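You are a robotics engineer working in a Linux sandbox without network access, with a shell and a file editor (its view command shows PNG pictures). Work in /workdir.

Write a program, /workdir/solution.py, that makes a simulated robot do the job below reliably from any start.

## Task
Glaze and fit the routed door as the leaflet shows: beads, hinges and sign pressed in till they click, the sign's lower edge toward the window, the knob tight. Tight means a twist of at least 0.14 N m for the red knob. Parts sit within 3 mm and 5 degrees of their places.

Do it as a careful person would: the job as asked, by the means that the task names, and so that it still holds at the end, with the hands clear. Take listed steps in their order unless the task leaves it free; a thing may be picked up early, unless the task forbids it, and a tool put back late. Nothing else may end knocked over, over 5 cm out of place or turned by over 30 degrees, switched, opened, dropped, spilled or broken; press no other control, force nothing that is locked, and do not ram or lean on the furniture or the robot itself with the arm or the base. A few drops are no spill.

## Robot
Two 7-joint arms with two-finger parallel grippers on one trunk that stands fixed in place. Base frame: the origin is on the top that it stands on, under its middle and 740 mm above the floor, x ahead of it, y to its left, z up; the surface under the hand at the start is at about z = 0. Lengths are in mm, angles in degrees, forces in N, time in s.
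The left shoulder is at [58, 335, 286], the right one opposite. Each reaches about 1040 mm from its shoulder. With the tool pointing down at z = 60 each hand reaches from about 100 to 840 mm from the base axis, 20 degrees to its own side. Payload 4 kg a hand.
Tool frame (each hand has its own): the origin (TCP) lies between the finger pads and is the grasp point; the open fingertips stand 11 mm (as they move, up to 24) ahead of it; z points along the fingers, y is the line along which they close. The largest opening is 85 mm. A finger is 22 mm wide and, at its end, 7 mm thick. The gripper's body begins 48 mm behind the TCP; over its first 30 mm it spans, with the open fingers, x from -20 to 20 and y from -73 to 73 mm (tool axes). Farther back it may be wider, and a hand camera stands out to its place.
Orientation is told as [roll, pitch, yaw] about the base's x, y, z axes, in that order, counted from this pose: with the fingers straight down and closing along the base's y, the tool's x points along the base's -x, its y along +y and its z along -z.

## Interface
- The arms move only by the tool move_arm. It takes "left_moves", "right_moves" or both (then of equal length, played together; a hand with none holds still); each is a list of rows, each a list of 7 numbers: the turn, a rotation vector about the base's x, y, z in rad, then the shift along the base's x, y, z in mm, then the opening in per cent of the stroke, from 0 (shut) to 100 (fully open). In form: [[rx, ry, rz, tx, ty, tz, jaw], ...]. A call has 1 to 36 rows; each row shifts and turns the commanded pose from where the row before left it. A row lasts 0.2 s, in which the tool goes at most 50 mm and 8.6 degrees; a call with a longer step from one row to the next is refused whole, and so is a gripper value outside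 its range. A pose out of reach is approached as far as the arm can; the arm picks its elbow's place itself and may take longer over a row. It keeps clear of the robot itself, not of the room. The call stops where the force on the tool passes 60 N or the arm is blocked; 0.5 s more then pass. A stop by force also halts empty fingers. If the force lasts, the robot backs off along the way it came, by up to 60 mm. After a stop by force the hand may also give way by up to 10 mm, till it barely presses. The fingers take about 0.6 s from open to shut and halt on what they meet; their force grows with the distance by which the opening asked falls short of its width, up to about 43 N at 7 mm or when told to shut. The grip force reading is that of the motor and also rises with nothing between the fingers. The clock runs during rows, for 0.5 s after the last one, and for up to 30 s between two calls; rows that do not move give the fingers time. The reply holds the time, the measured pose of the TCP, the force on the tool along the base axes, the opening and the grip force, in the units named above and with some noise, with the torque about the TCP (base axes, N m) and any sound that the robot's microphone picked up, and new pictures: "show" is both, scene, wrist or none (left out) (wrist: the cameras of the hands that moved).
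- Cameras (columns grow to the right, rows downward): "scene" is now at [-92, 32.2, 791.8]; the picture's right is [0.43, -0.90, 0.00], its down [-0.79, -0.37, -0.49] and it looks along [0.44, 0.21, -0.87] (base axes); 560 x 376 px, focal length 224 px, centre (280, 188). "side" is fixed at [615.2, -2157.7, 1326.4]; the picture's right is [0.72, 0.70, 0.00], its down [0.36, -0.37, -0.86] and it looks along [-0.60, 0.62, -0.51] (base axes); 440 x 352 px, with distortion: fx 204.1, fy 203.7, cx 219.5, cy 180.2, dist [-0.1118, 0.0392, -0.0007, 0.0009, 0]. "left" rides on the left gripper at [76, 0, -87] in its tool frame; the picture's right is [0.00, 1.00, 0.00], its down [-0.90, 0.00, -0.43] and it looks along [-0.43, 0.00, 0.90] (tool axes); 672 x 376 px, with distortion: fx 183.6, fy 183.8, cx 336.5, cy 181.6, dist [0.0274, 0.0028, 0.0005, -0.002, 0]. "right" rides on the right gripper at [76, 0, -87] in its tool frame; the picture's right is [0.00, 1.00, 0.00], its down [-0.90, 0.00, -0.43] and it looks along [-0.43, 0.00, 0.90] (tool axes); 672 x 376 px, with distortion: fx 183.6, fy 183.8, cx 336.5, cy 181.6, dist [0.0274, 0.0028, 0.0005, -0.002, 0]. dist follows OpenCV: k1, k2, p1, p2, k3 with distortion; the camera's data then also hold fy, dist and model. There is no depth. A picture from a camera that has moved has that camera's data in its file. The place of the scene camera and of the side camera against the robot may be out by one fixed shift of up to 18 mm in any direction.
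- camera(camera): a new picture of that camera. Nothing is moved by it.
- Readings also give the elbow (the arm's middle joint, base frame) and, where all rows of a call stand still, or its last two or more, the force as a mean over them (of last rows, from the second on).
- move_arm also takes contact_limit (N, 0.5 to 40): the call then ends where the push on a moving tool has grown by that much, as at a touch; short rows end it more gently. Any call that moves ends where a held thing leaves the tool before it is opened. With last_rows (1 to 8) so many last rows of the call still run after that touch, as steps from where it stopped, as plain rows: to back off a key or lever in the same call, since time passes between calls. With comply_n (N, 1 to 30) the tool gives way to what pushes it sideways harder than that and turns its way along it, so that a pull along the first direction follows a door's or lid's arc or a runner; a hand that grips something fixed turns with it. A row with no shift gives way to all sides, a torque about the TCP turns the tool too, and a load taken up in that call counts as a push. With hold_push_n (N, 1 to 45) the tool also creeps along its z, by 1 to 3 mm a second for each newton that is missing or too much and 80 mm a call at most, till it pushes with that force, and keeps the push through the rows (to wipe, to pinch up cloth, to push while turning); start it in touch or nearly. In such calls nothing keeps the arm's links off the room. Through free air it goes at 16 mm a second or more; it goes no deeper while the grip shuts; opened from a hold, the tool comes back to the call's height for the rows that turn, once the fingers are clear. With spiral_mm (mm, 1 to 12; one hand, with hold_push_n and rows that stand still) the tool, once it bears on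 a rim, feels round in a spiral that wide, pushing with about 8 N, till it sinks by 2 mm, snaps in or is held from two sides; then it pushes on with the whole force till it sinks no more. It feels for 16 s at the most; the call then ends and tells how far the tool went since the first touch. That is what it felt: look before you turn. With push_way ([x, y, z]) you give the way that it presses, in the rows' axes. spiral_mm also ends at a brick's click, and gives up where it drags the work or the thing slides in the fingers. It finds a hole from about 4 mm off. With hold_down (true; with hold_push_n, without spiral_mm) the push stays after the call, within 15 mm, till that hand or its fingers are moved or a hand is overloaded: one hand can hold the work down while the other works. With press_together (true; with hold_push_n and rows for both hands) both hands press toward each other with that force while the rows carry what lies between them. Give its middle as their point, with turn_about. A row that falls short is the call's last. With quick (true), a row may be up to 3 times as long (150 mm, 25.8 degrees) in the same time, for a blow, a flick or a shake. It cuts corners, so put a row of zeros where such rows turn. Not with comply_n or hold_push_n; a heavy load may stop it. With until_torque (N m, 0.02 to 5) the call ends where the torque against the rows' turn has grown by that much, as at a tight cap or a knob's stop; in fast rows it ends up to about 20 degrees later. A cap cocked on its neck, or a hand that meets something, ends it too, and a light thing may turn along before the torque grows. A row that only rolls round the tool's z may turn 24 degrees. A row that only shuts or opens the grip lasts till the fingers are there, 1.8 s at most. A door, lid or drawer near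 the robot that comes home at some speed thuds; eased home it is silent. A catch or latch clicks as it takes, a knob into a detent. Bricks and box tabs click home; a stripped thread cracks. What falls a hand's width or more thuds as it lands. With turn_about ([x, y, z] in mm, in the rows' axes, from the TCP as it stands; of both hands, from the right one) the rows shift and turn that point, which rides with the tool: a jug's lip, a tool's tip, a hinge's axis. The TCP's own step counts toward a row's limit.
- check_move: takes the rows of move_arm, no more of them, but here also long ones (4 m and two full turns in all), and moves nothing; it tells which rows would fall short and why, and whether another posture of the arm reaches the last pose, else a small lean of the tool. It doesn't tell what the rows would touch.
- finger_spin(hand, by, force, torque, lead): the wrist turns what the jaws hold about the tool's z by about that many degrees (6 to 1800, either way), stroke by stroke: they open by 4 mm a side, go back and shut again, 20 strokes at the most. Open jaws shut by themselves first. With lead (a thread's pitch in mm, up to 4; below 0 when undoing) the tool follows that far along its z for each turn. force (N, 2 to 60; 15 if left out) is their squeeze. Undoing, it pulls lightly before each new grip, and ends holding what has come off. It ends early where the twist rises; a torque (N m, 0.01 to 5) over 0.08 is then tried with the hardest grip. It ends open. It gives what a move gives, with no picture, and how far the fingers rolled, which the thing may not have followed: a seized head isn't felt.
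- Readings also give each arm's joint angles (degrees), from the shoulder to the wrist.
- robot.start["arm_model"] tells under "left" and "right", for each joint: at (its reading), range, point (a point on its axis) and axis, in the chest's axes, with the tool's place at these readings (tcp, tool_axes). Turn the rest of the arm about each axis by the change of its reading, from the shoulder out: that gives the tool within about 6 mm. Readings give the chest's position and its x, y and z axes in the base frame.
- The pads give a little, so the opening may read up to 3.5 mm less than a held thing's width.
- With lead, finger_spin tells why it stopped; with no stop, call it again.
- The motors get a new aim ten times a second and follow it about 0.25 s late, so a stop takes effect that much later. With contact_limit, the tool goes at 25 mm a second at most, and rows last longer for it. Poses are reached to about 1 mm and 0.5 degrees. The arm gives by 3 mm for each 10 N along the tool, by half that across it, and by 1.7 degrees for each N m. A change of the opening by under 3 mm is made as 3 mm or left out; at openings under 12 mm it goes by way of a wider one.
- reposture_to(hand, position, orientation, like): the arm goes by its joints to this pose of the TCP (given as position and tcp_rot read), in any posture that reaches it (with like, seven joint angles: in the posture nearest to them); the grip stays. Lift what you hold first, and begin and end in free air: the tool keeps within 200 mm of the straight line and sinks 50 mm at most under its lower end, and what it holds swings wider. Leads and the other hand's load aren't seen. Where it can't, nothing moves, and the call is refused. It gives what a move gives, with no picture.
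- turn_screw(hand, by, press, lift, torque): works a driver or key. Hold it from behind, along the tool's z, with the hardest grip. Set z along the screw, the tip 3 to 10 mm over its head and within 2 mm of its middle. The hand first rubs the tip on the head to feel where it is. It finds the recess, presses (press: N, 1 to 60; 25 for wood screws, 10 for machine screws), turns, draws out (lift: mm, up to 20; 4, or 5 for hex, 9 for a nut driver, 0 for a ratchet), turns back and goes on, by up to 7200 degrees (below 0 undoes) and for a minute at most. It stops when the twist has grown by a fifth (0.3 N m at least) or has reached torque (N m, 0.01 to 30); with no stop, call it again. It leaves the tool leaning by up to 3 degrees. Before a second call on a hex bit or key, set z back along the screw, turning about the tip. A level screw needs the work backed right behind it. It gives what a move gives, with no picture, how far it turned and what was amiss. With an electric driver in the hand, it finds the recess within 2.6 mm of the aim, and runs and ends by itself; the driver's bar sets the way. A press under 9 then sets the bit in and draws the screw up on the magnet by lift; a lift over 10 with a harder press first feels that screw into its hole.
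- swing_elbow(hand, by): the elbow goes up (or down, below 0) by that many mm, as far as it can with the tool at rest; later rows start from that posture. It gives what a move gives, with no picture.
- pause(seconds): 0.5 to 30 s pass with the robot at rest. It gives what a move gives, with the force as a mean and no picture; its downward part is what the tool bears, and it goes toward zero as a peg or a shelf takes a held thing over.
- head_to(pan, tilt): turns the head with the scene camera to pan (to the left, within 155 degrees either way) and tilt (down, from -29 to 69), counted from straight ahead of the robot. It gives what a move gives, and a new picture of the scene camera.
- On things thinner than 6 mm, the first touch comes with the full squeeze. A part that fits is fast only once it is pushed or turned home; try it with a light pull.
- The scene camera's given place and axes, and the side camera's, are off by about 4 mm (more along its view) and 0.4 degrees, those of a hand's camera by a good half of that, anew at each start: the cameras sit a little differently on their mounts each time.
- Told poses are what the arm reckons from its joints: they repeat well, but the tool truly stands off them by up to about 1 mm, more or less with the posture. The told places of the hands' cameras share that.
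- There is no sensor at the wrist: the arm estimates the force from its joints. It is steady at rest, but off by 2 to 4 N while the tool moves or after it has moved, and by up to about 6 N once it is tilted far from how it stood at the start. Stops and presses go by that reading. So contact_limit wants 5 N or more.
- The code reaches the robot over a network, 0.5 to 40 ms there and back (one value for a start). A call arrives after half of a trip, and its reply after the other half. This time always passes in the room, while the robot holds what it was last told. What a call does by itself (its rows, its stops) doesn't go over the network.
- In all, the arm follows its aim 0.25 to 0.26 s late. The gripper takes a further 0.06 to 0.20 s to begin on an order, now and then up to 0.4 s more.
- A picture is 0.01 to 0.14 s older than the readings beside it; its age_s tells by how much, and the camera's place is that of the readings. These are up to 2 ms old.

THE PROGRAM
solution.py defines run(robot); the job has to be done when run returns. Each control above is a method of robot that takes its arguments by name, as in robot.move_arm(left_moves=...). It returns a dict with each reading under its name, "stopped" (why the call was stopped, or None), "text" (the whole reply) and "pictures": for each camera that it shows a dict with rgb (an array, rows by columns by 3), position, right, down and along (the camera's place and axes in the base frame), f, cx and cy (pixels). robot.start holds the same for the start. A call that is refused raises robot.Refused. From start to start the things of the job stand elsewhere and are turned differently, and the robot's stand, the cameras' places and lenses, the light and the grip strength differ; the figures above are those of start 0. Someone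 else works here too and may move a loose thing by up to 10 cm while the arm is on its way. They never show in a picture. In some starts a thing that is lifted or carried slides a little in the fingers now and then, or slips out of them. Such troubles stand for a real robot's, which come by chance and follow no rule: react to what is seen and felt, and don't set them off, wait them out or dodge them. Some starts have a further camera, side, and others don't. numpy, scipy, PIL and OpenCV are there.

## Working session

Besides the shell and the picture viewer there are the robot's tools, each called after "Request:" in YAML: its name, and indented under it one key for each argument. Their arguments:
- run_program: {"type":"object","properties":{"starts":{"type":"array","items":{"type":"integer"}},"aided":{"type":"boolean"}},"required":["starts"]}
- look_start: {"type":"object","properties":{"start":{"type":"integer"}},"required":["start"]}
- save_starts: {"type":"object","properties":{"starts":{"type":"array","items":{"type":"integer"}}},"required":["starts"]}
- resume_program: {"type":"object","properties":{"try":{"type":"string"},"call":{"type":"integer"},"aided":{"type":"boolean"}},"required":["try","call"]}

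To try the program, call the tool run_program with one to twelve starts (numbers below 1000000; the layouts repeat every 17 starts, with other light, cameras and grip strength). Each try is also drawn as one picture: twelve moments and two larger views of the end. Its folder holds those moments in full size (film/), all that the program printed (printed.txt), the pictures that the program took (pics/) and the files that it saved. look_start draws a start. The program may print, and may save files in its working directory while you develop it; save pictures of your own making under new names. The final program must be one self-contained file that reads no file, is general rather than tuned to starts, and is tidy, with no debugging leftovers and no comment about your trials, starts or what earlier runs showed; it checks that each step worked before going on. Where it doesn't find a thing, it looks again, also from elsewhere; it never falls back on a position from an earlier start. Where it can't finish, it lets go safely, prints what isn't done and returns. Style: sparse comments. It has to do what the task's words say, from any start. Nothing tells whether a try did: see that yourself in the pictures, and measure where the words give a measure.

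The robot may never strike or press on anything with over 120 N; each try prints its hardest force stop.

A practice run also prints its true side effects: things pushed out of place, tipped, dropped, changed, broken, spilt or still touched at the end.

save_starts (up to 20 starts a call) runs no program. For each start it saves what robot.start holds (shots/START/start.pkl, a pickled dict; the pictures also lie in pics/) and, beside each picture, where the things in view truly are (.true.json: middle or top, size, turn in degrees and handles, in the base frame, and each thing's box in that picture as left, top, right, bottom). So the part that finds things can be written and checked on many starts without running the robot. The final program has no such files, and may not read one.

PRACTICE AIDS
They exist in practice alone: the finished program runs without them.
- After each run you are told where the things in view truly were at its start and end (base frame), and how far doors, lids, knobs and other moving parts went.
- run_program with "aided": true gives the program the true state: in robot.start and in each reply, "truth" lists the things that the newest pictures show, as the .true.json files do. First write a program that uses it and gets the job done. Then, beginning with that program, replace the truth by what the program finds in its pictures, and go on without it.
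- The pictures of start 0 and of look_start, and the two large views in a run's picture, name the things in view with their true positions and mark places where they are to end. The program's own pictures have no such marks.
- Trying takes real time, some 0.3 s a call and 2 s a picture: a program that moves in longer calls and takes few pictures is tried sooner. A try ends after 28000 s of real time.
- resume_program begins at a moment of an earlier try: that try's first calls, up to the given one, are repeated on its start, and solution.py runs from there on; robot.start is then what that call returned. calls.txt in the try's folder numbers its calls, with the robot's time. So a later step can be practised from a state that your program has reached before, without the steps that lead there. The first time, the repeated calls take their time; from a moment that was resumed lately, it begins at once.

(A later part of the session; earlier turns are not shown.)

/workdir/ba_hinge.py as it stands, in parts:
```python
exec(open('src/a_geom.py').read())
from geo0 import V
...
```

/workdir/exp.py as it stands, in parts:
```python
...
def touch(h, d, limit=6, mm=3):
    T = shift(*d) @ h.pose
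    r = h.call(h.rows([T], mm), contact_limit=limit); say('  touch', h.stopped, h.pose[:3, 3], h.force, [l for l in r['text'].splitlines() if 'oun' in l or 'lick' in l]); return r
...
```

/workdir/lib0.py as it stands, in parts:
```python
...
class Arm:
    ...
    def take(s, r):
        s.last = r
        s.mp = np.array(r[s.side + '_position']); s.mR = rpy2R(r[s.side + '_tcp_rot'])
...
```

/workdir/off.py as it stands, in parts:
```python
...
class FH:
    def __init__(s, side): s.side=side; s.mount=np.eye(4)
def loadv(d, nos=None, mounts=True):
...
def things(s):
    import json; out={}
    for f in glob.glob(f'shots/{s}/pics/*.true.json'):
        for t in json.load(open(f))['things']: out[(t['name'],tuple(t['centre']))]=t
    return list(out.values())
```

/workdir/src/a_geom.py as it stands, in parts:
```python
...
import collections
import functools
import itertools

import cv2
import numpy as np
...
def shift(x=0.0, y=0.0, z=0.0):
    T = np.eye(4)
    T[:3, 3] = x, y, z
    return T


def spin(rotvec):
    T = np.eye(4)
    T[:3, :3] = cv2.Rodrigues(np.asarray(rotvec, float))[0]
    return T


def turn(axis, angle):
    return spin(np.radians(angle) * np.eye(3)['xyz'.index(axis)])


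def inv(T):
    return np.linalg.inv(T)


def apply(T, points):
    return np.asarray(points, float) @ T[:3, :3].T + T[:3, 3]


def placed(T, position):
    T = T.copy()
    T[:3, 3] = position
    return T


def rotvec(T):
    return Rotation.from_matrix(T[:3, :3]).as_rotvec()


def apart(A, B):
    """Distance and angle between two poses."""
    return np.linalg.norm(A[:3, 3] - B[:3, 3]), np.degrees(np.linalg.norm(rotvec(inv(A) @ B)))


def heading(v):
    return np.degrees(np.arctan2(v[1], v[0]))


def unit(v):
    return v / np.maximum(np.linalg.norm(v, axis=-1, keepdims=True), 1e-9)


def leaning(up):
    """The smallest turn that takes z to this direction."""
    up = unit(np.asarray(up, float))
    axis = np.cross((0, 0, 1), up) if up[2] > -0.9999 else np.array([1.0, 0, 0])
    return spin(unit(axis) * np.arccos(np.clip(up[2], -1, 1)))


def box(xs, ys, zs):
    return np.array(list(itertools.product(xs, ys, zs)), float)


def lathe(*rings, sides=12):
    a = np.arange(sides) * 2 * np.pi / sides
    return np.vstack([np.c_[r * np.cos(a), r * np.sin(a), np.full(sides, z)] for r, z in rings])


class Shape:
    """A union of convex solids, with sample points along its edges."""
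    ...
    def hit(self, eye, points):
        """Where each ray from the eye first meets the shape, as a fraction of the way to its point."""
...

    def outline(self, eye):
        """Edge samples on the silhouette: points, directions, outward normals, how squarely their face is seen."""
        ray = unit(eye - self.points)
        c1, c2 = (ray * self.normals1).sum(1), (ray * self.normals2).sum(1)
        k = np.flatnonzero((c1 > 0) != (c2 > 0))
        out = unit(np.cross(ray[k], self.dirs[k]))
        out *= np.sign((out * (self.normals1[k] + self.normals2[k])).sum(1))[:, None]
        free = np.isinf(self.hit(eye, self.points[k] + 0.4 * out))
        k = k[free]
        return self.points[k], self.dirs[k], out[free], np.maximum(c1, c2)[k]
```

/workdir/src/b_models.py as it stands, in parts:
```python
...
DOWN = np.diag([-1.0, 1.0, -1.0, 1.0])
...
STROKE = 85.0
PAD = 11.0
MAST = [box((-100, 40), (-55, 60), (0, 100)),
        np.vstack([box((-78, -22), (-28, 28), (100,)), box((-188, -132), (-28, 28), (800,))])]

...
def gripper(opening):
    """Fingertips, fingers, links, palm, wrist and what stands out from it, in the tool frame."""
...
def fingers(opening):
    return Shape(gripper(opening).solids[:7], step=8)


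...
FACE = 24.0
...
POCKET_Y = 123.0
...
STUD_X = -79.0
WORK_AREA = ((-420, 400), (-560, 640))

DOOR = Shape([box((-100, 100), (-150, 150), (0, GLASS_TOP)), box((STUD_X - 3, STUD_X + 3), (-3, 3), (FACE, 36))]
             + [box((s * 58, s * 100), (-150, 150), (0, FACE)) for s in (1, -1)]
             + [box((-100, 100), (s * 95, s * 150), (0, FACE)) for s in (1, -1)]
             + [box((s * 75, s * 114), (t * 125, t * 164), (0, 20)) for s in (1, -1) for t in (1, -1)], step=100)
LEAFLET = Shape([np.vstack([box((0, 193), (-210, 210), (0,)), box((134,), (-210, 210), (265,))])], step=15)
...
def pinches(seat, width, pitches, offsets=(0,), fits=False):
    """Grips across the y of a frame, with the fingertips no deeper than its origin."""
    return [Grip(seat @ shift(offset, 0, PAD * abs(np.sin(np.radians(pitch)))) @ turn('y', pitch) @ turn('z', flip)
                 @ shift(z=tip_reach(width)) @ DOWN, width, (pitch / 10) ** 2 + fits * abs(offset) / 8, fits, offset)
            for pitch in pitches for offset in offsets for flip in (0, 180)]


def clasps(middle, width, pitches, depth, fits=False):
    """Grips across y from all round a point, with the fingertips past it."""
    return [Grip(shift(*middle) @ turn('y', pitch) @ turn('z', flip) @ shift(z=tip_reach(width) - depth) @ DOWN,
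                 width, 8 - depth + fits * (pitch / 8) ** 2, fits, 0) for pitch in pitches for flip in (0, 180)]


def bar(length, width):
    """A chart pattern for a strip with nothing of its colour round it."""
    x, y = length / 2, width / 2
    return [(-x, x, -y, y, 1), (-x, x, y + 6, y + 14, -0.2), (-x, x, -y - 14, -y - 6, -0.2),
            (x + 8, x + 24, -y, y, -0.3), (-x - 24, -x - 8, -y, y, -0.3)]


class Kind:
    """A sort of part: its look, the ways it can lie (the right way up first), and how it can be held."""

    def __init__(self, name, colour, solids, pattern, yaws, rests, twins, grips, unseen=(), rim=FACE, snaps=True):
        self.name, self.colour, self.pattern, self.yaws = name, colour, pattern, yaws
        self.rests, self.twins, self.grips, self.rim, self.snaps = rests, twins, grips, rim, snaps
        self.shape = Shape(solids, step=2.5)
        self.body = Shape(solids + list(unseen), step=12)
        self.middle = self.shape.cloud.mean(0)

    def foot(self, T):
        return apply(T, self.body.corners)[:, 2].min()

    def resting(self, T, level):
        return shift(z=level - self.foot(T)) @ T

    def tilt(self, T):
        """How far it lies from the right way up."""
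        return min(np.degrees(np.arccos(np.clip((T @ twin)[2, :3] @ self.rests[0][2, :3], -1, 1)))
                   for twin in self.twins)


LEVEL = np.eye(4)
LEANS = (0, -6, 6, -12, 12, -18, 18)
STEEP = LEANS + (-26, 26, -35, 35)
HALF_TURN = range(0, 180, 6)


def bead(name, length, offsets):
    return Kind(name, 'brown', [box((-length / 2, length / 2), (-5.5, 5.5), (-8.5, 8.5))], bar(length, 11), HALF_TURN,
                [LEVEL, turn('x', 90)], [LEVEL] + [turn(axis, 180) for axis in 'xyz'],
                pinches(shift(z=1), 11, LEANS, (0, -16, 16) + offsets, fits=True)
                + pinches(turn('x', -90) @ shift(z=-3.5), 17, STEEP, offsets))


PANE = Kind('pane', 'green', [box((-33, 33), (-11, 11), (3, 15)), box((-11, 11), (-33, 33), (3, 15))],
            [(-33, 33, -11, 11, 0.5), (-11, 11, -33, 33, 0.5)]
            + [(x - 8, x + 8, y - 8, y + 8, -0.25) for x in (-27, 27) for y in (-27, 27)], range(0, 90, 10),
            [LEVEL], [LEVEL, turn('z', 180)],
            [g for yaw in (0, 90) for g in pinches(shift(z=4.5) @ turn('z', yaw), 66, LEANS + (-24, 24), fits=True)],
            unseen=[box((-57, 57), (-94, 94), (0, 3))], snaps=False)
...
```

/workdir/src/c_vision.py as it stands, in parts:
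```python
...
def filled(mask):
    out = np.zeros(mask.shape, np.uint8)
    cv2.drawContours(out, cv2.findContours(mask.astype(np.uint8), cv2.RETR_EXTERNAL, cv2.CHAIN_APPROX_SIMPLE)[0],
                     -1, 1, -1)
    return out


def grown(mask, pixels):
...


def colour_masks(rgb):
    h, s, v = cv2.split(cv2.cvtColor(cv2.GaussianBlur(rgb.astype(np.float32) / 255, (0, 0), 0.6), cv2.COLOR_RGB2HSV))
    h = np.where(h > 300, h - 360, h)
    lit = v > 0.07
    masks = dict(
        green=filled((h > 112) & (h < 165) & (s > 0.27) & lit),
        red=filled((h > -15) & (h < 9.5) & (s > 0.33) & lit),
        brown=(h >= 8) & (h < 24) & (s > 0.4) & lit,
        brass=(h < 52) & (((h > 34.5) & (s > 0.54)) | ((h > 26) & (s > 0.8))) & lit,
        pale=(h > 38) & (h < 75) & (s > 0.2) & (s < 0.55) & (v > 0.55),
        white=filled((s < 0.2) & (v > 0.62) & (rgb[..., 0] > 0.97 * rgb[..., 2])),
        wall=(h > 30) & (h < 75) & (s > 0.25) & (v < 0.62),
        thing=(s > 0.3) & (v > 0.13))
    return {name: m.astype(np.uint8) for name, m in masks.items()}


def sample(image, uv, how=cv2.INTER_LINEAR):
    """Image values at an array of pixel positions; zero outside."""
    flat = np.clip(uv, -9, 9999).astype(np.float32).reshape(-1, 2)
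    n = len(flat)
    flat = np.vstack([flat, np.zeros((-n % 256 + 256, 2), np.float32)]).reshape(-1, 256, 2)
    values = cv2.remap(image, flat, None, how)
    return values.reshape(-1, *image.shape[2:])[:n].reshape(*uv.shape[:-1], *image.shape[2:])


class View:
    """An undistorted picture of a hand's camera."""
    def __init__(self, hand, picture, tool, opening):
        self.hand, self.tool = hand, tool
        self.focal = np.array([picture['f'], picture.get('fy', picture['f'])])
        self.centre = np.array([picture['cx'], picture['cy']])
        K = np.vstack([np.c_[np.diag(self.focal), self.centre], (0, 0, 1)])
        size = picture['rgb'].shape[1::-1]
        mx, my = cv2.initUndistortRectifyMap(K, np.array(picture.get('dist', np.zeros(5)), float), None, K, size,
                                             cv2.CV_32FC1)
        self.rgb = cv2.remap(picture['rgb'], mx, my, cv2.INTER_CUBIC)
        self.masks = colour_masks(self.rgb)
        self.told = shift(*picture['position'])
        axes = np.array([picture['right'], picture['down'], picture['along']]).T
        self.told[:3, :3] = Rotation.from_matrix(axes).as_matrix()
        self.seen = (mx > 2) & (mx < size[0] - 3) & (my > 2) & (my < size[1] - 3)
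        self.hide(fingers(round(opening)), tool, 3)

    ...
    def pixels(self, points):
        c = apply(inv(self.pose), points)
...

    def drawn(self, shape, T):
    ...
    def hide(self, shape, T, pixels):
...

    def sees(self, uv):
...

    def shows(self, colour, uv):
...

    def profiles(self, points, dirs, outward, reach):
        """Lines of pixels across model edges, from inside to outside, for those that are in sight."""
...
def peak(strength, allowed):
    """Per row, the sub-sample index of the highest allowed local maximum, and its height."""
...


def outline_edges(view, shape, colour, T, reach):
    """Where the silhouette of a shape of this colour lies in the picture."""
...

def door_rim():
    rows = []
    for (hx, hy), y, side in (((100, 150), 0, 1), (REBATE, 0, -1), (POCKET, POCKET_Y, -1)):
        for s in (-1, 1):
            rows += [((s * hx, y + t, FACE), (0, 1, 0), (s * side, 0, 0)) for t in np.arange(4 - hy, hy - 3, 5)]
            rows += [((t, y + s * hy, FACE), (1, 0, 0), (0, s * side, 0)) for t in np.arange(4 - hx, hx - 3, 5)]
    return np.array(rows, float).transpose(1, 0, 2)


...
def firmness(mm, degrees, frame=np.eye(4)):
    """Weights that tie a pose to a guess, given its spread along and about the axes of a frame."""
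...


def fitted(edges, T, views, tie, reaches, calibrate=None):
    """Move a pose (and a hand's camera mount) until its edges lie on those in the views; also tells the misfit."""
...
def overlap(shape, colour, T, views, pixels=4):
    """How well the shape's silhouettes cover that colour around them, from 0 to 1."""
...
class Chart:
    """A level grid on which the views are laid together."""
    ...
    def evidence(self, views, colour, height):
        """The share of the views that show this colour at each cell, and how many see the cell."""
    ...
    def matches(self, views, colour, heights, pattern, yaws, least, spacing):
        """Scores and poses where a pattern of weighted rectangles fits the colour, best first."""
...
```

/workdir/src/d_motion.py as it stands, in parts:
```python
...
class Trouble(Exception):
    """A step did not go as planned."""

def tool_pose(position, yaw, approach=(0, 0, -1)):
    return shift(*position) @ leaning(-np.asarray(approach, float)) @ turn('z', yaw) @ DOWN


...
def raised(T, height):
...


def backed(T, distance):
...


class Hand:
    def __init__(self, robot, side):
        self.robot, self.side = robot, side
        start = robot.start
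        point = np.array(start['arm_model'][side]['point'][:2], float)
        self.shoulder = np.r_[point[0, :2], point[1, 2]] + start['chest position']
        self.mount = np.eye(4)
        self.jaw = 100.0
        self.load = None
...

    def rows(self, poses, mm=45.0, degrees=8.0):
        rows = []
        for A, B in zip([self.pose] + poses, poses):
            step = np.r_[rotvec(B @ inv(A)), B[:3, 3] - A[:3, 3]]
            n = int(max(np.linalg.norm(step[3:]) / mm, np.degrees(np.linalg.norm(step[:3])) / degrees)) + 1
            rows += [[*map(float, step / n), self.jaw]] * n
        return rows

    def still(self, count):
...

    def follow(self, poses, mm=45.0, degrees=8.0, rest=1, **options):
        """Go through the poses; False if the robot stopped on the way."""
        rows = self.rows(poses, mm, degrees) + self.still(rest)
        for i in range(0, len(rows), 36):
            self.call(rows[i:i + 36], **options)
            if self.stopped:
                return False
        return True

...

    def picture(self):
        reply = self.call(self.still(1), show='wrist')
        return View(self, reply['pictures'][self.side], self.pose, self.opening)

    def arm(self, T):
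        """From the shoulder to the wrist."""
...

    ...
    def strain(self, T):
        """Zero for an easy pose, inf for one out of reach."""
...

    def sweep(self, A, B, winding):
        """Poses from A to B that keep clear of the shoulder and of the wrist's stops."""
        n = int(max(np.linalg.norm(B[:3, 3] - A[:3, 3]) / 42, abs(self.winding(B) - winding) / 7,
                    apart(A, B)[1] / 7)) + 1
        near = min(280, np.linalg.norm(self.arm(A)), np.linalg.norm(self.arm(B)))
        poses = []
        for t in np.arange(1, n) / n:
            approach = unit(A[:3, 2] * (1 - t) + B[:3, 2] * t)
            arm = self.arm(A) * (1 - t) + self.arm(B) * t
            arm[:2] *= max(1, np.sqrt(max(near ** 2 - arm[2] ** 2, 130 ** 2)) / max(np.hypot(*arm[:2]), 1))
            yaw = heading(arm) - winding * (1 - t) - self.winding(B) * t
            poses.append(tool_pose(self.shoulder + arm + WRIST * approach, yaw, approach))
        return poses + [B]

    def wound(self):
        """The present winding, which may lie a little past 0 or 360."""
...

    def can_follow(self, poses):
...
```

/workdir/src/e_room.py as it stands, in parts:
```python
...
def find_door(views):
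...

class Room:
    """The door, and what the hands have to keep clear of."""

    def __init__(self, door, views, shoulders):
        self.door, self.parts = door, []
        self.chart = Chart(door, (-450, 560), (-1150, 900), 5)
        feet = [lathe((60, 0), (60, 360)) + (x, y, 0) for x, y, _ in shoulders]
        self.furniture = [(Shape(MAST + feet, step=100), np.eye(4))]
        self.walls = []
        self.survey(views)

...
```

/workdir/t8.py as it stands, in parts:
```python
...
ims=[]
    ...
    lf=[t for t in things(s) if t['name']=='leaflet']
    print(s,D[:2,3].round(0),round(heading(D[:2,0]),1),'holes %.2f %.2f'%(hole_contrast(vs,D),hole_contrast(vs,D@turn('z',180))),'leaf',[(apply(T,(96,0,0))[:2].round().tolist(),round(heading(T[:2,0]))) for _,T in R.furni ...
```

```bash
cd /workdir; mkdir -p old; cp -r src old/src_ctx2; python3 - <<'E'
import re
p='src/a_geom.py'; s=open(p).read()
s=s.replace("import functools\nimport itertools\n","import functools\nimport heapq\nimport itertools\n")
s=s.replace('''def box(xs, ys, zs):''','''def ranked(options, extra):
    """Options, each led by its cost, cheapest first; the extra cost is worked out only where it may matter."""
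    heap = [(option[0], i, False) for i, option in enumerate(options)]
    heapq.heapify(heap)
    while heap and heap[0][0] < np.inf:
        cost, i, whole = heapq.heappop(heap)
        if whole:
            yield cost, *options[i][1:]
        else:
            heapq.heappush(heap, (cost + extra(*options[i][1:]), i, True))


def least(options):
    return next(options, (np.inf,))[0]


def box(xs, ys, zs):''')
s=s.replace('''    def outline(self, eye):''','''    def gap(self, other, T):
        """The distance to another shape that stands at T in this one's frame."""
        return min(self.distance(apply(T, other.cloud)).min(), other.distance(apply(inv(T), self.cloud)).min())

    def creases(self, eye):
        """Samples on sharp edges whose two faces are both in sight: points, directions, a way across."""
        ray = unit(eye - self.points)
        k = np.flatnonzero((np.minimum((ray * self.normals1).sum(1), (ray * self.normals2).sum(1)) > 0.1)
                           & ((self.normals1 * self.normals2).sum(1) < 0.3))
        k = k[self.hit(eye, self.points[k]) > 0.997]
        return self.points[k], self.dirs[k], self.normals1[k] - self.normals2[k]

    def outline(self, eye):''')
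open(p,'w').write(s)

p='src/b_models.py'; s=open(p).read()
s=s.replace("PAD = 11.0\n","PAD = 11.0\nCAMERA = (76.0, 0.0, -87.0)\n")
s=s.replace("WORK_AREA = ((-420, 400), (-560, 640))","WORK_AREA = ((-420, 400), (-540, 640))")
i=s.index("class Kind:")
s=s[:i]+'''class Kind:
    """A sort of part: its look, the ways it can lie (the right way up first), and how it can be held."""

    def __init__(self, name, colour, solids, pattern, yaws, spins, rests, twins, grips, unseen=(), rim=FACE,
                 proud=1.0, snaps=True):
        self.name, self.colour, self.pattern, self.yaws, self.spins = name, colour, pattern, yaws, spins
        self.rests, self.twins, self.grips = rests, twins, grips
        self.rim, self.proud, self.snaps = rim, proud, snaps
        self.shape = Shape(solids, step=2.5)
        self.body = Shape(solids + list(unseen), step=12)
        self.middle = self.shape.cloud.mean(0)

    def foot(self, T):
        return apply(T, self.body.corners)[:, 2].min()

    def resting(self, T, level):
        return shift(z=level - self.foot(T)) @ T

    def tilt(self, T, rest):
        """How far it lies from a rest."""
        return min(angle((T @ twin)[2, :3], rest[2, :3]) for twin in self.twins)


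LEVEL = np.eye(4)
LEANS = (0, -6, 6, -12, 12, -18, 18)
STEEP = LEANS + (-26, 26, -35, 35)
HALF_TURN = range(0, 180, 6)
FULL_TURN = range(0, 360, 30)
FLIPS = [LEVEL] + [turn(axis, 180) for axis in 'zxy']


def bead(name, length, offsets, rim):
    return Kind(name, 'brown', [box((-length / 2, length / 2), (-5.5, 5.5), (-8.5, 8.5))], bar(length, 11), HALF_TURN,
                (0,), [LEVEL, turn('x', 90)], FLIPS,
                pinches(shift(z=2), 11, LEANS, (0, -16, 16) + offsets, fits=True)
                + pinches(turn('x', -90) @ shift(z=-3.5), 17, STEEP, offsets), rim=rim)


PANE = Kind('pane', 'green', [box((-33, 33), (-11, 11), (3, 15)), box((-11, 11), (-33, 33), (3, 15))],
            [(-33, 33, -11, 11, 0.5), (-11, 11, -33, 33, 0.5)]
            + [(x - 8, x + 8, y - 8, y + 8, -0.25) for x in (-27, 27) for y in (-27, 27)], range(0, 90, 10), (0,),
            [LEVEL], FLIPS[:2],
            [g for yaw in (0, 90) for g in pinches(shift(z=4.5) @ turn('z', yaw), 66, LEANS + (-24, 24), fits=True)],
            unseen=[box((-57, 57), (-94, 94), (0, 3))], proud=0.0, snaps=False)
GLASS = Shape(PANE.body.solids[2:], step=4)
LONG_BEAD = bead('long bead', 189, (-36, 36, -56, 56), FACE)
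SHORT_BEAD = bead('short bead', 92, (-34, 34), 33.0)
SIGN = Kind('sign', 'green', [box((-49.8, 49.8), (-12.8, 12.8), (-5.8, 5.8))], bar(100, 20), HALF_TURN, (0,),
            [LEVEL, turn('x', 90)], [LEVEL],
            pinches(shift(z=-0.5), 26, LEANS, (0, -16, 16, -34, 34), fits=True)
            + [g for roll in (90, -90) for g in pinches(turn('x', roll) @ shift(z=3), 12, STEEP, (0, -36, 36))]
            + pinches(turn('x', 180) @ shift(z=-3.5), 26, STEEP, (-36, 36)))
LETTERS = np.array([[c == '#' for c in row] for row in (
    '..########...##..##########...########..##########........####.....###.##########...',
    '..###........##..###....###...###..........###...........######....###.####....###..',
    '..########...##..#########.....#######.....###..........########...###.####....###..',
    '..###........##..###...###..........###....###.........##########..###.####...####..',
    '..###........##..###....###...########.....###.........###....###..###..#########...')], float)
HINGE = Kind('hinge', 'brass',
             [box((-10.9, 23.5), (-23.8, 23.8), (0, 3)), box((-6.8, 6.8), (-19.1, 19.1), (3, 10.4)),
              apply(shift(23.5, 0, 5.2) @ turn('x', 90), lathe((4.2, -23.8), (4.2, 23.8), sides=8)),
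              box((23.8, 26), (-23.8, 23.8), (5.2, 23.6))],
             [(-16, 16, -16, 16, 1.3), (-44, 44, -44, 44, -0.6)], (0,), FULL_TURN,
             [turn('y', pitch) for pitch in (24.8, -50, 95, 204)], [LEVEL],
             pinches(shift(z=4), 38, (0, -6, 6, -12, 12, -16, 16), fits=True)
             + [g for depth in (3, 8) for g in clasps((9, 0, 5), 48, range(0, 360, 12), depth)],
             unseen=[lathe((3.6, 0), (3.6, -8), (1.5, -10.5), sides=6) + (0, y, 0) for y in (-14, 14)])
KNOB = Kind('knob', 'red', [lathe((8.6, 0), (8.6, 16)), lathe((9, 15), (16.1, 17.2), (16.1, 27.2), (12.2, 30.3), (1, 31))],
            [(-10, 10, -10, 10, 1.2), (-32, 32, -32, 32, -0.6)], (0,), FULL_TURN,
            [LEVEL, turn('y', 66), turn('y', 175)], [turn('z', yaw) for yaw in range(0, 360, 30)],
            clasps((0, 0, 22.2), 32, (0, -10, 10, -20, 20), 8, fits=True)
            + clasps((0, 0, 22.2), 32, range(30, 181, 15), 6), rim=36.0, proud=6.4, snaps=False)

STEPS = [(PANE, [shift(z=13)]),
         (LONG_BEAD, [shift(s * 52.2, 0, 24.5) @ turn('z', s * 90) for s in (1, -1)]),
         (SHORT_BEAD, [shift(0, s * 89.2, 24.5) @ turn('z', 90 + s * 90) for s in (1, -1)]),
         (SIGN, [shift(0, POCKET_Y, 26.8)]),
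         (HINGE, [shift(79, y, FACE) for y in (85, -85)]),
         (KNOB, [shift(STUD_X, 0, FACE)])]


'''
open(p,'w').write(s)

p='src/a_geom.py'; s=open(p).read()
s=s.replace('''def leaning(up):''','''def angle(a, b):
    return np.degrees(np.arccos(np.clip(np.dot(a, b), -1, 1)))


def leaning(up):''').replace('''def turn(axis, angle):
    return spin(np.radians(angle) *''','''def turn(axis, degrees):
    return spin(np.radians(degrees) *''')
open(p,'w').write(s)

p='src/c_vision.py'; s=open(p).read()
i=s.index('def colour_masks'); j=s.index('def sample')
s=s[:i]+'''def hsv(rgb):
    h, s, v = cv2.split(cv2.cvtColor(cv2.GaussianBlur(rgb.astype(np.float32) / 255, (0, 0), 0.6), cv2.COLOR_RGB2HSV))
    return np.where(h > 300, h - 360, h), s, v


def white_balance(rgb):
    """Gains that bring the bench to a set grey."""
    _, s, v = hsv(rgb)
    bench = (s < 0.27) & (v > 0.2) & (v < 0.56)
    return np.array([100, 106, 107]) / np.median(rgb[bench], axis=0) if bench.mean() > 0.02 else np.ones(3)


def colour_masks(rgb):
    h, s, v = hsv(rgb)
    lit = v > 0.07
    masks = dict(
        green=filled((h > 100) & (h < 165) & (s > 0.27) & lit),
        red=filled((h > -15) & (h < 9) & (s > 0.3) & lit),
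        brown=(h >= 8) & (h < 24) & (s > 0.36) & lit,
        brass=(h < 50) & (((h > 34.5) & (s > 0.54)) | ((h > 26) & (s > 0.8))) & lit,
        gleam=(v > 0.8) | ((h > 36) & (h < 75) & (s > 0.3) & (v > 0.5)),
        pale=(h > 38) & (h < 75) & (s > 0.2) & (s < 0.55) & (v > 0.55),
        white=filled((s < 0.2) & (v > 0.62) & (rgb[..., 0] > 0.97 * rgb[..., 2])),
        wall=(h > 30) & (h < 75) & (s > 0.25) & (v < 0.62),
        thing=((s > 0.3) & (v > 0.13)) | (v > 0.8))
    return {name: m.astype(np.uint8) for name, m in masks.items()}


'''+s[j:]
s=s.replace('''        self.masks = colour_masks(self.rgb)
''','''        if hand.gains is None:
            hand.gains = white_balance(self.rgb[:size[1] // 2])
        self.masks = colour_masks(self.rgb * hand.gains)
''')
s=s.replace('''def door_rim():''','''def contrast_edges(view, T, reach, points, dirs, outward):
    """The strongest change of colour near each of these edge samples."""
    R = T[:3, :3].T
    k, uv, across, steps, strips = view.profiles(apply(T, points), dirs @ R, outward @ R, reach)
    rgb = sample(view.rgb.astype(np.float32), strips, cv2.INTER_CUBIC).mean(0)
    index, height = peak(np.linalg.norm(rgb[:, 4:] - rgb[:, :-4], axis=2), np.abs(steps[2:-2]) <= reach)
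    return points[k], uv + across * (steps[2] + 0.25 * index)[:, None], across, np.clip(height / 20, 0, 1) ** 2


def part_edges(kind, view, T, reach):
    found = outline_edges(view, kind.shape, kind.colour, T, reach)
    if reach > 2 or kind is KNOB:
        return found
    *inner, weight = contrast_edges(view, T, reach, *kind.shape.creases(apply(inv(T), view.pose[:3, 3])))
    return tuple(map(np.concatenate, zip(found, (*inner, 0.3 * weight))))


def door_rim():''')
s=s.rstrip('\n')+'''


def refitted(kind, T, views, tie, reaches=(5, 3, 2, 1.5)):
    return fitted(functools.partial(part_edges, kind), T, views, tie, reaches)[0]


def likeness(kind, T, views):
    return overlap(kind.shape, kind.colour, T, views)


def glass_contrast(T, views):
    weights = [contrast_edges(view, T, 2, *GLASS.outline(apply(inv(T), view.pose[:3, 3]))[:3])[3] for view in views]
    return np.concatenate(weights + [[0]]).mean()


def legibility(T, views):
    """How well the sign's letters show on its face at this pose; zero if that face isn't seen."""
    rows, columns = np.indices(LETTERS.shape)
    points = apply(T, np.stack([columns - 41.5, 4.0 - 2 * rows, np.full(rows.shape, 5.8)], -1))
    scores = []
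    for view in views:
        uv = view.pixels(points)
        seen = view.sees(uv)
        if seen.sum() > 100 and unit(view.pose[:3, 3] - T[:3, 3]) @ T[:3, 2] > 0.25:
            light = sample(view.rgb[..., 0].astype(np.float32), uv)[seen]
            scores.append(np.corrcoef(light, LETTERS[seen])[0, 1] - 0.25 if light.std() > 4 else -0.25)
    return np.mean(scores) if scores else 0.0


def settled(kind, T, views):
    """The part refitted as lying squarely on the bench or the door, if it nearly does."""
    for level, rest in itertools.product((0.0, FACE), kind.rests):
        if abs(kind.foot(T) - level) < 3.5 and kind.tilt(T, rest) < 7:
            up = min((twin[:3, :3] @ rest[2, :3] for twin in kind.twins + FLIPS * (kind is SIGN)),
                     key=lambda up: angle(up, T[2, :3]))
            flat = kind.resting(placed(inv(leaning(T[:3, :3] @ up)) @ T, T[:3, 3]), level)
            flat = refitted(kind, flat, views, firmness((3, 3, 0.01), (0.01, 0.01, 3), inv(flat)), (3, 2, 1.5))
            if likeness(kind, flat, views) > likeness(kind, T, views) - 0.025:
                return flat
    return T


def recognised(kind, views, near):
    """The pose of a part of this kind that lies near a point, or None."""
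    chart = Chart(shift(*near[:2]), (-170, 170), (-170, 170), 2.5)
    spots = chart.matches(views, kind.colour, (6, 14, 22, 32, 42), kind.pattern, kind.yaws, 0.45, 22)
    for _, spot in sorted(spots, key=lambda s: np.linalg.norm(s[1][:2, 3] - near[:2]) / 300 - s[0])[:3]:
        guesses = [spot @ turn('z', yaw) @ rest @ shift(*-kind.middle) for rest in kind.rests for yaw in kind.spins]
        for count, reaches in ((6, (7, 4)), (1, (4, 3, 2, 1.5))):
            guesses = [refitted(kind, T, views, firmness(8, 10), reaches) for T in guesses]
            guesses = sorted(guesses, key=lambda T: -likeness(kind, T, views))[:count]
        T = settled(kind, guesses[0], views)
        if likeness(kind, T, views) > 0.78:
            if kind is PANE:
                return max(T, T @ turn('z', 90), key=lambda T: glass_contrast(T, views))
            if kind is SIGN:
                return max((T @ flip for flip in FLIPS), key=lambda T: legibility(T, views))
            return T
    return None


'''
open(p,'w').write(s)

p='src/d_motion.py'; s=open(p).read()
i=s.index('class Hand:'); j=s.index('    def rows(self')
s=s[:i]+'''def lean(T):
    return angle(T[:3, 2], (0, 0, -1))


Load = collections.namedtuple('Load', 'kind grip pose')


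class Hand:
    def __init__(self, robot, side):
        self.robot, self.side = robot, side
        start = robot.start
        point = np.array(start['arm_model'][side]['point'][:2], float)
        self.shoulder = np.r_[point[0, :2], point[1, 2]] + start['chest position']
        self.mount, self.gains = np.eye(4), None
        self.jaw = 100.0
        self.load = None
        self.clicked = self.parked = False
        self.note(start)

    def note(self, reply):
        def reading(name):
            return np.array(reply[f'{self.side}_{name}'], float)
        self.pose = shift(*reading('position'))
        self.pose[:3, :3] = Rotation.from_euler('xyz', reading('tcp_rot'), degrees=True).as_matrix() @ DOWN[:3, :3]
        self.opening, self.force = float(reading('grip_width')), reading('contact_force')
        self.joints = reading('joint angles')
        self.stopped = reply.get('stopped') or ''
        self.clicked |= any(sound in str(reply.get('heard')) for sound in ('snap', 'click'))
        if self.load and ('left the tool' in self.stopped or self.opening < self.load.grip.width - 6):
            name, self.load = self.load.kind.name, None
            raise Slipped(f'the {name} slipped out of the {self.side} hand')
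        return reply

    def call(self, rows, **options):
        return self.note(self.robot.move_arm(**{f'{self.side}_moves': rows}, **options))

'''+s[j:]
i=s.index('    def follow(self'); j=s.index('    def picture(self')
s=s[:i]+'''    def follow(self, poses, mm=45.0, degrees=8.0):
        rows = self.rows(poses, mm, degrees) + self.still(1)
        for i in range(0, len(rows), 36):
            self.call(rows[i:i + 36])
            if self.stopped:
                raise Trouble(f'the {self.side} hand was stopped: {self.stopped}')
        off, twist = apart(self.pose, poses[-1])
        if off > 6 or twist > 3:
            raise Trouble(f'the {self.side} hand fell short by {off:.0f} mm and {twist:.0f} degrees')

    def settle(self, goal):
        for _ in range(3):
            off, twist = apart(self.pose, goal)
            if off < 0.25 and twist < 0.15:
                return
            self.follow([goal])

    def feel(self, goal, limit=6.0):
        """Go gently toward the goal, till something is touched."""
        self.call(self.rows([goal], 3.0, 1.0), contact_limit=limit)

    def press(self, force):
        """Push down; tells whether something clicked."""
        self.call(self.still(8), hold_push_n=force, push_way=[0, 0, -1])
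        return self.clicked

    def prepare(self, opening):
        """Set the opening for the moves to come."""
        self.jaw = float(np.clip(100 * opening / STROKE, 0, 100))

    def open_to(self, opening):
        self.prepare(opening)
        self.call(self.still(3))

    def release(self, margin=8):
        width, self.load = self.load.grip.width, None
        self.open_to(width + margin)

    def solids(self, T):
        held = [(self.load.kind.body, T @ self.load.pose)] if self.load else []
        return [(gripper(self.load.grip.width if self.load else round(self.jaw * STROKE / 100)), T)] + held

    def above(self, T, level):
        """The pose, raised till nothing of the hand or its load is under the level."""
        return raised(T, max(0, level - min(apply(S, shape.corners)[:, 2].min() for shape, S in self.solids(T))))

'''+s[j:]
s=s.replace('''def tool_pose(''','''class NoWay(Trouble):
    """A move was found impossible before it began."""


class Slipped(Trouble):
    """A held part is gone."""


def tool_pose(''')
s=s.replace('''    def sweep(self, A, B, winding):
        """Poses from A to B that keep clear of the shoulder and of the wrist's stops."""
''','''    def sweep(self, A, B, bow=(0, 0, 0)):
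        """Poses from A to B, bowed aside, that keep clear of the shoulder and of the wrist's stops."""
        winding = self.wound()
''').replace("arm = self.arm(A) * (1 - t) + self.arm(B) * t\n","arm = self.arm(A) * (1 - t) + self.arm(B) * t + np.sin(np.pi * t) * np.asarray(bow)\n")
open(p,'w').write(s.rstrip('\n')+'\n\n\n')

p='src/e_room.py'; s=open(p).read()
i=s.index('class Room:')
s=s[:i]+'''class Relief:
    """How high things may stand on the bench, judged by their outlines in the views."""

    LEVELS = (3, 9, 16, 24, 34, 46, 60, 76, 95)

    def __init__(self, chart, fresh, views, known):
        self.chart, self.tops = chart, np.zeros(chart.grid.shape[:2], np.float32)
        standing = np.ones(self.tops.shape, bool)
        for shape, T in known:
            footprint = ConvexHull(apply(inv(chart.frame) @ T, shape.corners)[:, :2]).equations
            standing &= (chart.grid[..., :2] @ footprint[:, :2].T + footprint[:, 2]).max(-1) > 4
        for low, high in zip(self.LEVELS, self.LEVELS[1:]):
            standing &= chart.evidence(fresh if low < 30 else views, 'thing', low)[0] > 0.97
            self.tops[standing] = high
        self.tops = cv2.dilate(self.tops, np.ones((3, 3), np.uint8))

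    def depth(self, points):
        """How deep the points reach into those things."""
        cells = (apply(inv(self.chart.frame), points) - self.chart.grid[0, 0])[:, 1::-1] / self.chart.cell
        return np.clip((sample(self.tops, cells, cv2.INTER_NEAREST) - points[:, 2]).max(), 0, 15)


class Room:
    """The door with its fitted parts, and what else the hands have to keep clear of."""

    def __init__(self, door, views, shoulders):
        self.door, self.parts = door, []
        self.chart = Chart(door, (-450, 560), (-1150, 900), 5)
        feet = [lathe((55, 0), (55, 340)) + (x, y, 0) for x, y, _ in shoulders]
        self.robot = Shape(MAST + feet, step=100)
        self.leaflets = self.find_leaflets(views)
        self.walls = self.find_walls(views)
        self.relief = None

    def find_leaflets(self, views):
        pattern = [(3, 30, -210, 210, 1), (-30, -3, -210, 210, -1), (3, 25, 225, 265, -0.2), (3, 25, -265, -225, -0.2)]
        leaflets = []
        spots = self.chart.matches(views, 'white', [0], pattern, range(-39, 40, 3), 0.4, 350)
        for _, T in sorted(spots, key=lambda spot: spot[1][:3, 3] @ self.door[:3, 0]):
            face = apply(T, [(x, y, 2 * x) for x in range(10, 100, 10) for y in range(-190, 200, 20)])
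            if sum(view.shows('white', uv := view.pixels(face))[view.sees(uv)].sum() for view in views) > 50:
                leaflets.append(T)
                for view in views:
                    view.hide(LEAFLET, T, 6)
        return leaflets

    def find_walls(self, views):
        """Outward normals and distances of the walls that stand square to the door."""
        wall, seen = self.chart.evidence(views, 'wall', 0)
        places = self.chart.grid[..., :2]
        seen &= places[..., 0] > -100
        walls = []
        for axis, sign in ((0, 1), (1, 1), (1, -1)):
            way = sign * np.take(places[..., axis], 0, 1 - axis)[::sign]
            count = seen.sum(1 - axis)[::sign]
            share = (wall * seen).sum(1 - axis)[::sign] / np.maximum(count, 1)
            solid = np.convolve((share > 0.6) & (count > 8), np.ones(14))[13:] == 14
            for distance in way[solid & (way > 200)][:1]:
                normal = sign * self.door[:3, axis]
                walls.append((normal, distance - 8 + normal @ self.door[:3, 3]))
                seen &= sign * places[..., axis] < distance
        return walls

    def known(self):
        return [(DOOR, self.door)] + [(LEAFLET, T) for T in self.leaflets]

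    def risk(self, solids, relief=None):
        """The cost of being near the furniture or in things on the bench; inf for a touch."""
        cloud = np.vstack([apply(T, shape.cloud) for shape, T in solids])
        sills = np.where(cloud[:, 2] > 280, 65, 0)
        gap = min([self.robot.distance(cloud).min()]
                  + [LEAFLET.distance(apply(inv(T), cloud)).min() for T in self.leaflets]
                  + [(distance - cloud @ normal - sills).min() for normal, distance in self.walls])
        relief = relief or self.relief
        return np.inf if gap < 8 else max(0, 30 - gap) ** 2 / 60 + (2 * relief.depth(cloud) if relief else 0)

    def squeeze(self, opening, T):
        """The cost of the gripper's being near the bench, the door or the fitted parts; inf for a touch."""
        hand = gripper(opening)
        gap = min([apply(T, hand.corners)[:, 2].min(), hand.gap(DOOR, inv(T) @ self.door)]
                  + [hand.gap(kind.body, inv(T) @ self.door @ place) + 0.5 for kind, place in self.parts
                     if np.linalg.norm(apply(self.door, place[:3, 3]) - T[:3, 3]) < 170])
        return np.inf if gap < 0.5 else 3 * max(0, 1.9 - gap)


'''
open(p,'w').write(s)
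E
cat > src/f_job.py <<'E'
# ---------------------------------------------------------------- the job

APPROACHES = [(0, 0, -1)] + [(turn('z', way) @ turn('y', tilt))[:3, 2] * -1
                             for tilt in (14, 28) for way in range(0, 360, 45)]
CLOSE_SPOTS = ((-5, -90), (-5, 90), (80, 0))
NUDGES = ((0, 0), (0, 0), (0.8, 0.8), (-0.8, -0.8), (0.8, -0.8), (-0.8, 0.8))


class Job:
    def __init__(self, robot):
        self.robot = robot
        self.hands = [Hand(robot, side) for side in ('left', 'right')]
        self.room, self.views, self.lead = None, [], None

    def other(self, hand):
        return self.hands[hand is self.hands[0]]

    # ------------------------------------------------------------ getting about

    def travel(self, hand, goal):
        """Take the hand over everything to the goal, and a load as low as can be."""
        other = self.other(hand)
        others = other.solids(other.pose)

        def route(level, bow):
            A, B = hand.above(hand.pose, level), hand.above(goal, level)
            return [A] + [hand.above(T, level) for T in hand.sweep(A, B, -bow * self.room.door[:3, 0])] + [goal]

        def risk(level, bow):
            worst = 0
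            for T in route(level, bow)[1:-1]:
                solids = hand.solids(T)
                worst = max(worst, self.room.risk(solids))
                if worst == np.inf or (np.linalg.norm(T[:3, 3] - other.pose[:3, 3]) < 350 and min(
                        a.gap(b, inv(A) @ B) for a, A in solids for b, B in others) < 12):
                    return np.inf
            return worst

        levels = (58, 80, 105, 150, 220, 290)[not hand.load:]
        options = [(level / 12 + abs(bow) / 25, level, bow) for level in levels for bow in (0, 70, 140, -90)]
        for _, level, bow in itertools.islice(ranked(options, risk), 8):
            path = route(level, bow)
            if hand.can_follow(path):
                hand.parked = False
                return hand.follow(path)
        raise NoWay(f'the {hand.side} hand found no way')

    def park(self, hand):
        if hand.parked:
            return
        side = np.sign(hand.shoulder[1])
        options = []
        for way, twist in itertools.product(range(-60, 80, 15), range(60, 301, 30)):
            place = hand.shoulder + turn('z', side * way)[:3, 0] * 280
            options.append((abs(way - 60) / 5 + abs(twist - hand.wound()) / 60,
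                            tool_pose((*place[:2], 300), side * way - twist)))
        self.first_way(hand, ranked(options, lambda T: self.room.risk(hand.solids(T))))
        hand.parked = True

    def first_way(self, hand, options):
        for _, T in itertools.islice(options, 6):
            try:
                return self.travel(hand, T)
            except NoWay:
                pass
        raise NoWay(f'the {hand.side} hand found no way')

    def send(self, hand, goal):
        self.park(self.other(hand))
        self.travel(hand, goal)

    # ------------------------------------------------------------ looking

    def look(self, hand):
        view = hand.picture()
        other = self.other(hand)
        view.hide(gripper(round(other.opening)), other.pose, 3)
        if self.room:
            self.mark(view)
        return view

    def mark(self, view):
        for T in self.room.leaflets:
            view.hide(LEAFLET, T, 4)
        for kind, place in self.room.parts:
            view.hide(kind.shape, self.room.door @ place, 2)
        off_door = ~grown(view.drawn(DOOR, self.room.door), 2)
        view.masks['brass'] = filled(view.masks['brass'] | (view.masks['gleam'] & off_door))

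    def outlooks(self, point, spots, distance, hands, shun):
        """Hands and poses whose camera stands at these spots over the point, the best first."""
        options = []
        for hand, approach, yaw, scale in itertools.product(hands, APPROACHES, range(0, 360, 20), (1, 0.65)):
            base = tool_pose(point, yaw, approach)
            poses = [base @ shift(*(np.array([scale * x, scale * y, -distance]) - CAMERA)) for x, y in spots]
            cost = (lean(base) / 5 + 14 * (1 - scale) + abs(hand.winding(poses[0]) - hand.wound()) / 120
                    + np.linalg.norm((point - hand.shoulder)[:2]) / 120 + hand.parked + sum(map(hand.strain, poses))
                    + np.ptp([hand.winding(T) for T in poses]) / 60
                    + sum(max(0, 90 - apart(base, T)[1]) / 4 for T in shun))
            options.append((cost, hand, poses))
        return ranked(options, lambda hand, poses: sum(self.room.risk(hand.solids(T)) for T in poses))

    def inspect(self, point, spots=CLOSE_SPOTS, distance=205, hands=None, shun=()):
        for _, hand, poses in itertools.islice(self.outlooks(point, spots, distance, hands or self.hands, shun), 10):
            try:
                views = []
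                for T in poses:
                    self.send(hand, T)
                    views.append(self.look(hand))
                self.views += views
                return views
            except NoWay:
                pass
        raise NoWay('found no place to look from')

    def begin(self):
        """Find the door and the furniture, and fit each hand's camera to the door."""
        door = None
        for way in (None, 20, 55, -20):
            for hand in self.hands:
                high = placed(hand.pose, (*hand.pose[:2, 3], 340))
                goal = placed(high, (min(high[0, 3], 300), *high[1:3, 3]))
                if way is not None:
                    azimuth = way * np.sign(hand.shoulder[1])
                    place = hand.shoulder + turn('z', azimuth)[:3, 0] * 260
                    goal = tool_pose((*place[:2], 340), azimuth - np.clip(hand.wound(), 40, 320))
                if hand.can_follow(path := [high] + hand.sweep(high, goal)):
                    hand.follow(path)
                self.views.append(self.look(hand))
            if (door := find_door(self.views)) is not None:
                break
        else:
            raise Trouble('the door was not found')
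        self.room = Room(door, self.views, [hand.shoulder for hand in self.hands])
        for view in self.views:
            self.mark(view)
        for hand in self.hands[::-1]:
            self.calibrate(hand)
        self.room.relief = Relief(self.room.chart, self.views, self.views, self.room.known())

    def calibrate(self, hand):
        views = []
        for spots in (((20, -100), (20, 100)), ((-10, 40),), ((40, -40),), ((20, -100), (20, 100))):
            views += self.inspect(apply(self.room.door, (0, 0, FACE)), spots, 185, [hand], [v.tool for v in views[1:]])
            if len(views) >= 4:
                door, misfit = fitted(door_edges, self.room.door, views, firmness((5, 5, 0.05), (0.01, 0.01, 3)),
                                      (8, 4, 2, 1.5, 1.5), calibrate=hand)
                if misfit < 0.5:
                    self.room.door = door
                    return
        raise Trouble(f'the {hand.side} camera could not be fitted to the door')

    def forget(self, kind, T):
        """Blank a place in the pictures so far: what they show there is no longer true."""
        for view in self.views:
            view.hide(kind.shape, T, 5)

    def locate(self, kind):
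        """Find a loose part; gives its pose and the close views of it."""
        chart = Chart(self.room.door, *WORK_AREA, 3.5)
        sweeps = [(x, y) for y in (0, -330, 380) for x in (-180, 120)]
        for sweep in range(2 * len(sweeps)):
            found = chart.matches(self.views, kind.colour, (9, 22, 34), kind.pattern, kind.yaws, 0.3, 30)
            found.sort(key=lambda f: apart(f[1], self.room.door)[0] / 4000 - f[0])
            spots = [T for score, T in found[:2] if score > 0.55 - 0.04 * sweep]
            if self.lead is not None:
                spots, self.lead = [shift(*self.lead[:2], 12)], None
            for spot in spots:
                try:
                    part, views = self.examine(kind, spot[:3, 3])
                except NoWay:
                    part = None
                if part is not None:
                    return part, views
                for view in self.views:
                    view.masks[kind.colour][grown(view.drawn(kind.shape, spot), 3)] = 0
            if not spots or sweep % 2:
                self.views = self.views[-8:]
                point = apply(self.room.door, (*sweeps[sweep % len(sweeps)], 0))
                self.inspect(point, ((30, 0),), 380)
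        raise Trouble(f'no {kind.name} was found')

    def examine(self, kind, point):
        views = self.inspect(point)
        part = recognised(kind, views, point)
        if part is not None and np.linalg.norm((part[:3, 3] - point)[:2]) > 45:
            views = self.inspect(point := apply(part, kind.middle))
            part = recognised(kind, views, point)
        return part, views

    def in_hand(self, hand, view):
        """The load's pose in the tool's frame, as the picture shows it."""
        kind, _, pose = hand.load
        tie = firmness((3, 0.02, 3), (0.02, 3, 0.02), inv(pose))
        return inv(view.tool) @ refitted(kind, view.tool @ pose, [view], tie, (8, 5, 3, 2, 1.5))

    def recheck(self, hand):
        """Look at the load and the door again, for either may have moved."""
        view = self.look(hand)
        kind, _, pose = hand.load
        seen = self.in_hand(hand, view)
        trace('in hand', view.no, offset_deg(seen @ inv(pose)), 'like', likeness(kind, view.tool @ pose, [view]), likeness(kind, view.tool @ seen, [view]))
        view.hide(kind.shape, view.tool @ seen, 3)
        door, misfit = fitted(door_edges, self.room.door, [view], firmness((2, 2, 0.3), (0.03, 0.03, 1)), (3, 2, 1.5))
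        trace('door', offset_deg(inv(self.room.door) @ door), misfit)
        if misfit < 0.5:
            self.room.door = shift(*door[:2, 3]) @ turn('z', heading(door[:2, 0]))

    # ------------------------------------------------------------ planning

    def cost(self, hand, T, opening, relief=None):
        """What speaks against the hand's closing or opening at this pose, and coming to it from above."""
        cost = hand.strain(T) + (hand.strain(backed(T, 45)) + hand.strain(raised(T, 60))) / 2
        if cost < np.inf:
            cost += self.room.squeeze(opening, T)
        if cost < np.inf:
            cost += self.room.risk([(gripper(opening), T)], relief)
        return cost

    def seatings(self, hand, load, target):
        """Ways for the hand to bring its load straight to the target."""
        options = []
        for twin in load.kind.twins * load.grip.fits:
            T = self.room.door @ target @ inv(load.pose @ twin)
            if lean(T) < 32:
                options.append((0, T, functools.partial(self.seat, hand, twin, target)))
        return ((cost, act) for cost, _, act in ranked(options, lambda T, _: self.cost(hand, T, load.grip.width + 8)))

    def meetings(self, giver, held, taker, taken):
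        """Poses of a part in the air at which both hands can hold it, given their tools' poses in its frame."""
        down, across = unit(held[:3, 2] + taken[:3, 2]), unit(held[:3, 2] - taken[:3, 2])
        frame = np.eye(4)
        frame[:3, :3] = [across, np.cross(-down, across), -down]
        facing = heading(taker.shoulder - giver.shoulder)
        options = []
        for x, y, yaw in itertools.product((300, 230, 370), (0, -70, 70, 140), (0, -25, 25, -50, 50)):
            X = shift(x, y, 95) @ turn('z', facing + yaw) @ frame
            options.append((giver.strain(X @ held) + taker.strain(X @ taken) + taker.strain(backed(X @ taken, 60))
                            + abs(yaw) / 25 + abs(y) / 70 + abs(x - 300) / 70, X))
        return ranked(options, lambda X: self.room.risk([(gripper(30), X @ T) for T in (held, taken, backed(taken, 60))]))

    def handovers(self, giver, load, target):
        """Ways to pass the load to the other hand, in a grip that serves better."""
        taker, kind, held = self.other(giver), load.kind, inv(load.pose)
        options = []
        for twin, grip in itertools.product(kind.twins * (kind in (LONG_BEAD, SHORT_BEAD, SIGN)), kind.grips):
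            taken = twin @ grip.tool
            gain = lean(held) - lean(grip.tool)
            if (25 < angle(held[:3, 2], taken[:3, 2]) < 115 and abs(held[0, 3] - taken[0, 3]) > 30
                    and (grip.fits or gain > 45)):
                options.append((12 + grip.cost + 40 * (not grip.fits), twin, grip))

        def extra(twin, grip):
            M = load.pose @ twin @ grip.tool
            gap = min(shape(load.grip.width + 12).gap(shape(grip.width + 16), M) for shape in (gripper, fingers))
            if gap < 6:
                return np.inf
            onward = least(self.seatings(taker, Load(kind, grip, inv(grip.tool)), target))
            return (max(0, 14 - gap) / 2 + min(onward, 30) + least(self.meetings(giver, held, taker, twin @ grip.tool)))

        for cost, twin, grip in ranked(options, extra):
            for _, X in itertools.islice(self.meetings(giver, held, taker, twin @ grip.tool), 2):
                yield cost, functools.partial(self.hand_over, giver, X, twin, grip)

    def set_downs(self, hand, load):
        """Ways to lay the load on the door's bare stile, as upright as can be."""
        kind, options = load.kind, []
        for (n, rest), twin, x, yaw in itertools.product(enumerate(kind.rests), kind.twins, (0, -30), FULL_TURN):
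            spot = kind.resting(shift(x, -123) @ turn('z', yaw) @ rest @ shift(*-kind.middle), FACE)
            corners = apply(spot, kind.body.corners)
            T = self.room.door @ spot @ inv(load.pose @ twin)
            if np.abs(corners[:, 1] + 123).max() < 32 and lean(T) < 50:
                options.append((40 + 20 * n + (lean(T) / 15) ** 2, T))
        for cost, T in ranked(options, lambda T: self.cost(hand, raised(T, 1), load.grip.width + 10)):
            yield cost, functools.partial(self.set_down, hand, T)

    def ways_on(self, hand, load, target):
        return itertools.chain(self.seatings(hand, load, target), self.handovers(hand, load, target),
                               self.set_downs(hand, load))

    def picks(self, kind, part, views, target):
        relief = Relief(Chart(shift(*part[:2, 3]), (-180, 180), (-180, 180), 2.5), views, self.views,
                        self.room.known() + [(kind.body, part)])
        options, onward = [], {}
        for hand, twin, (n, grip) in itertools.product(self.hands, kind.twins, enumerate(kind.grips)):
            T = part @ twin @ grip.tool
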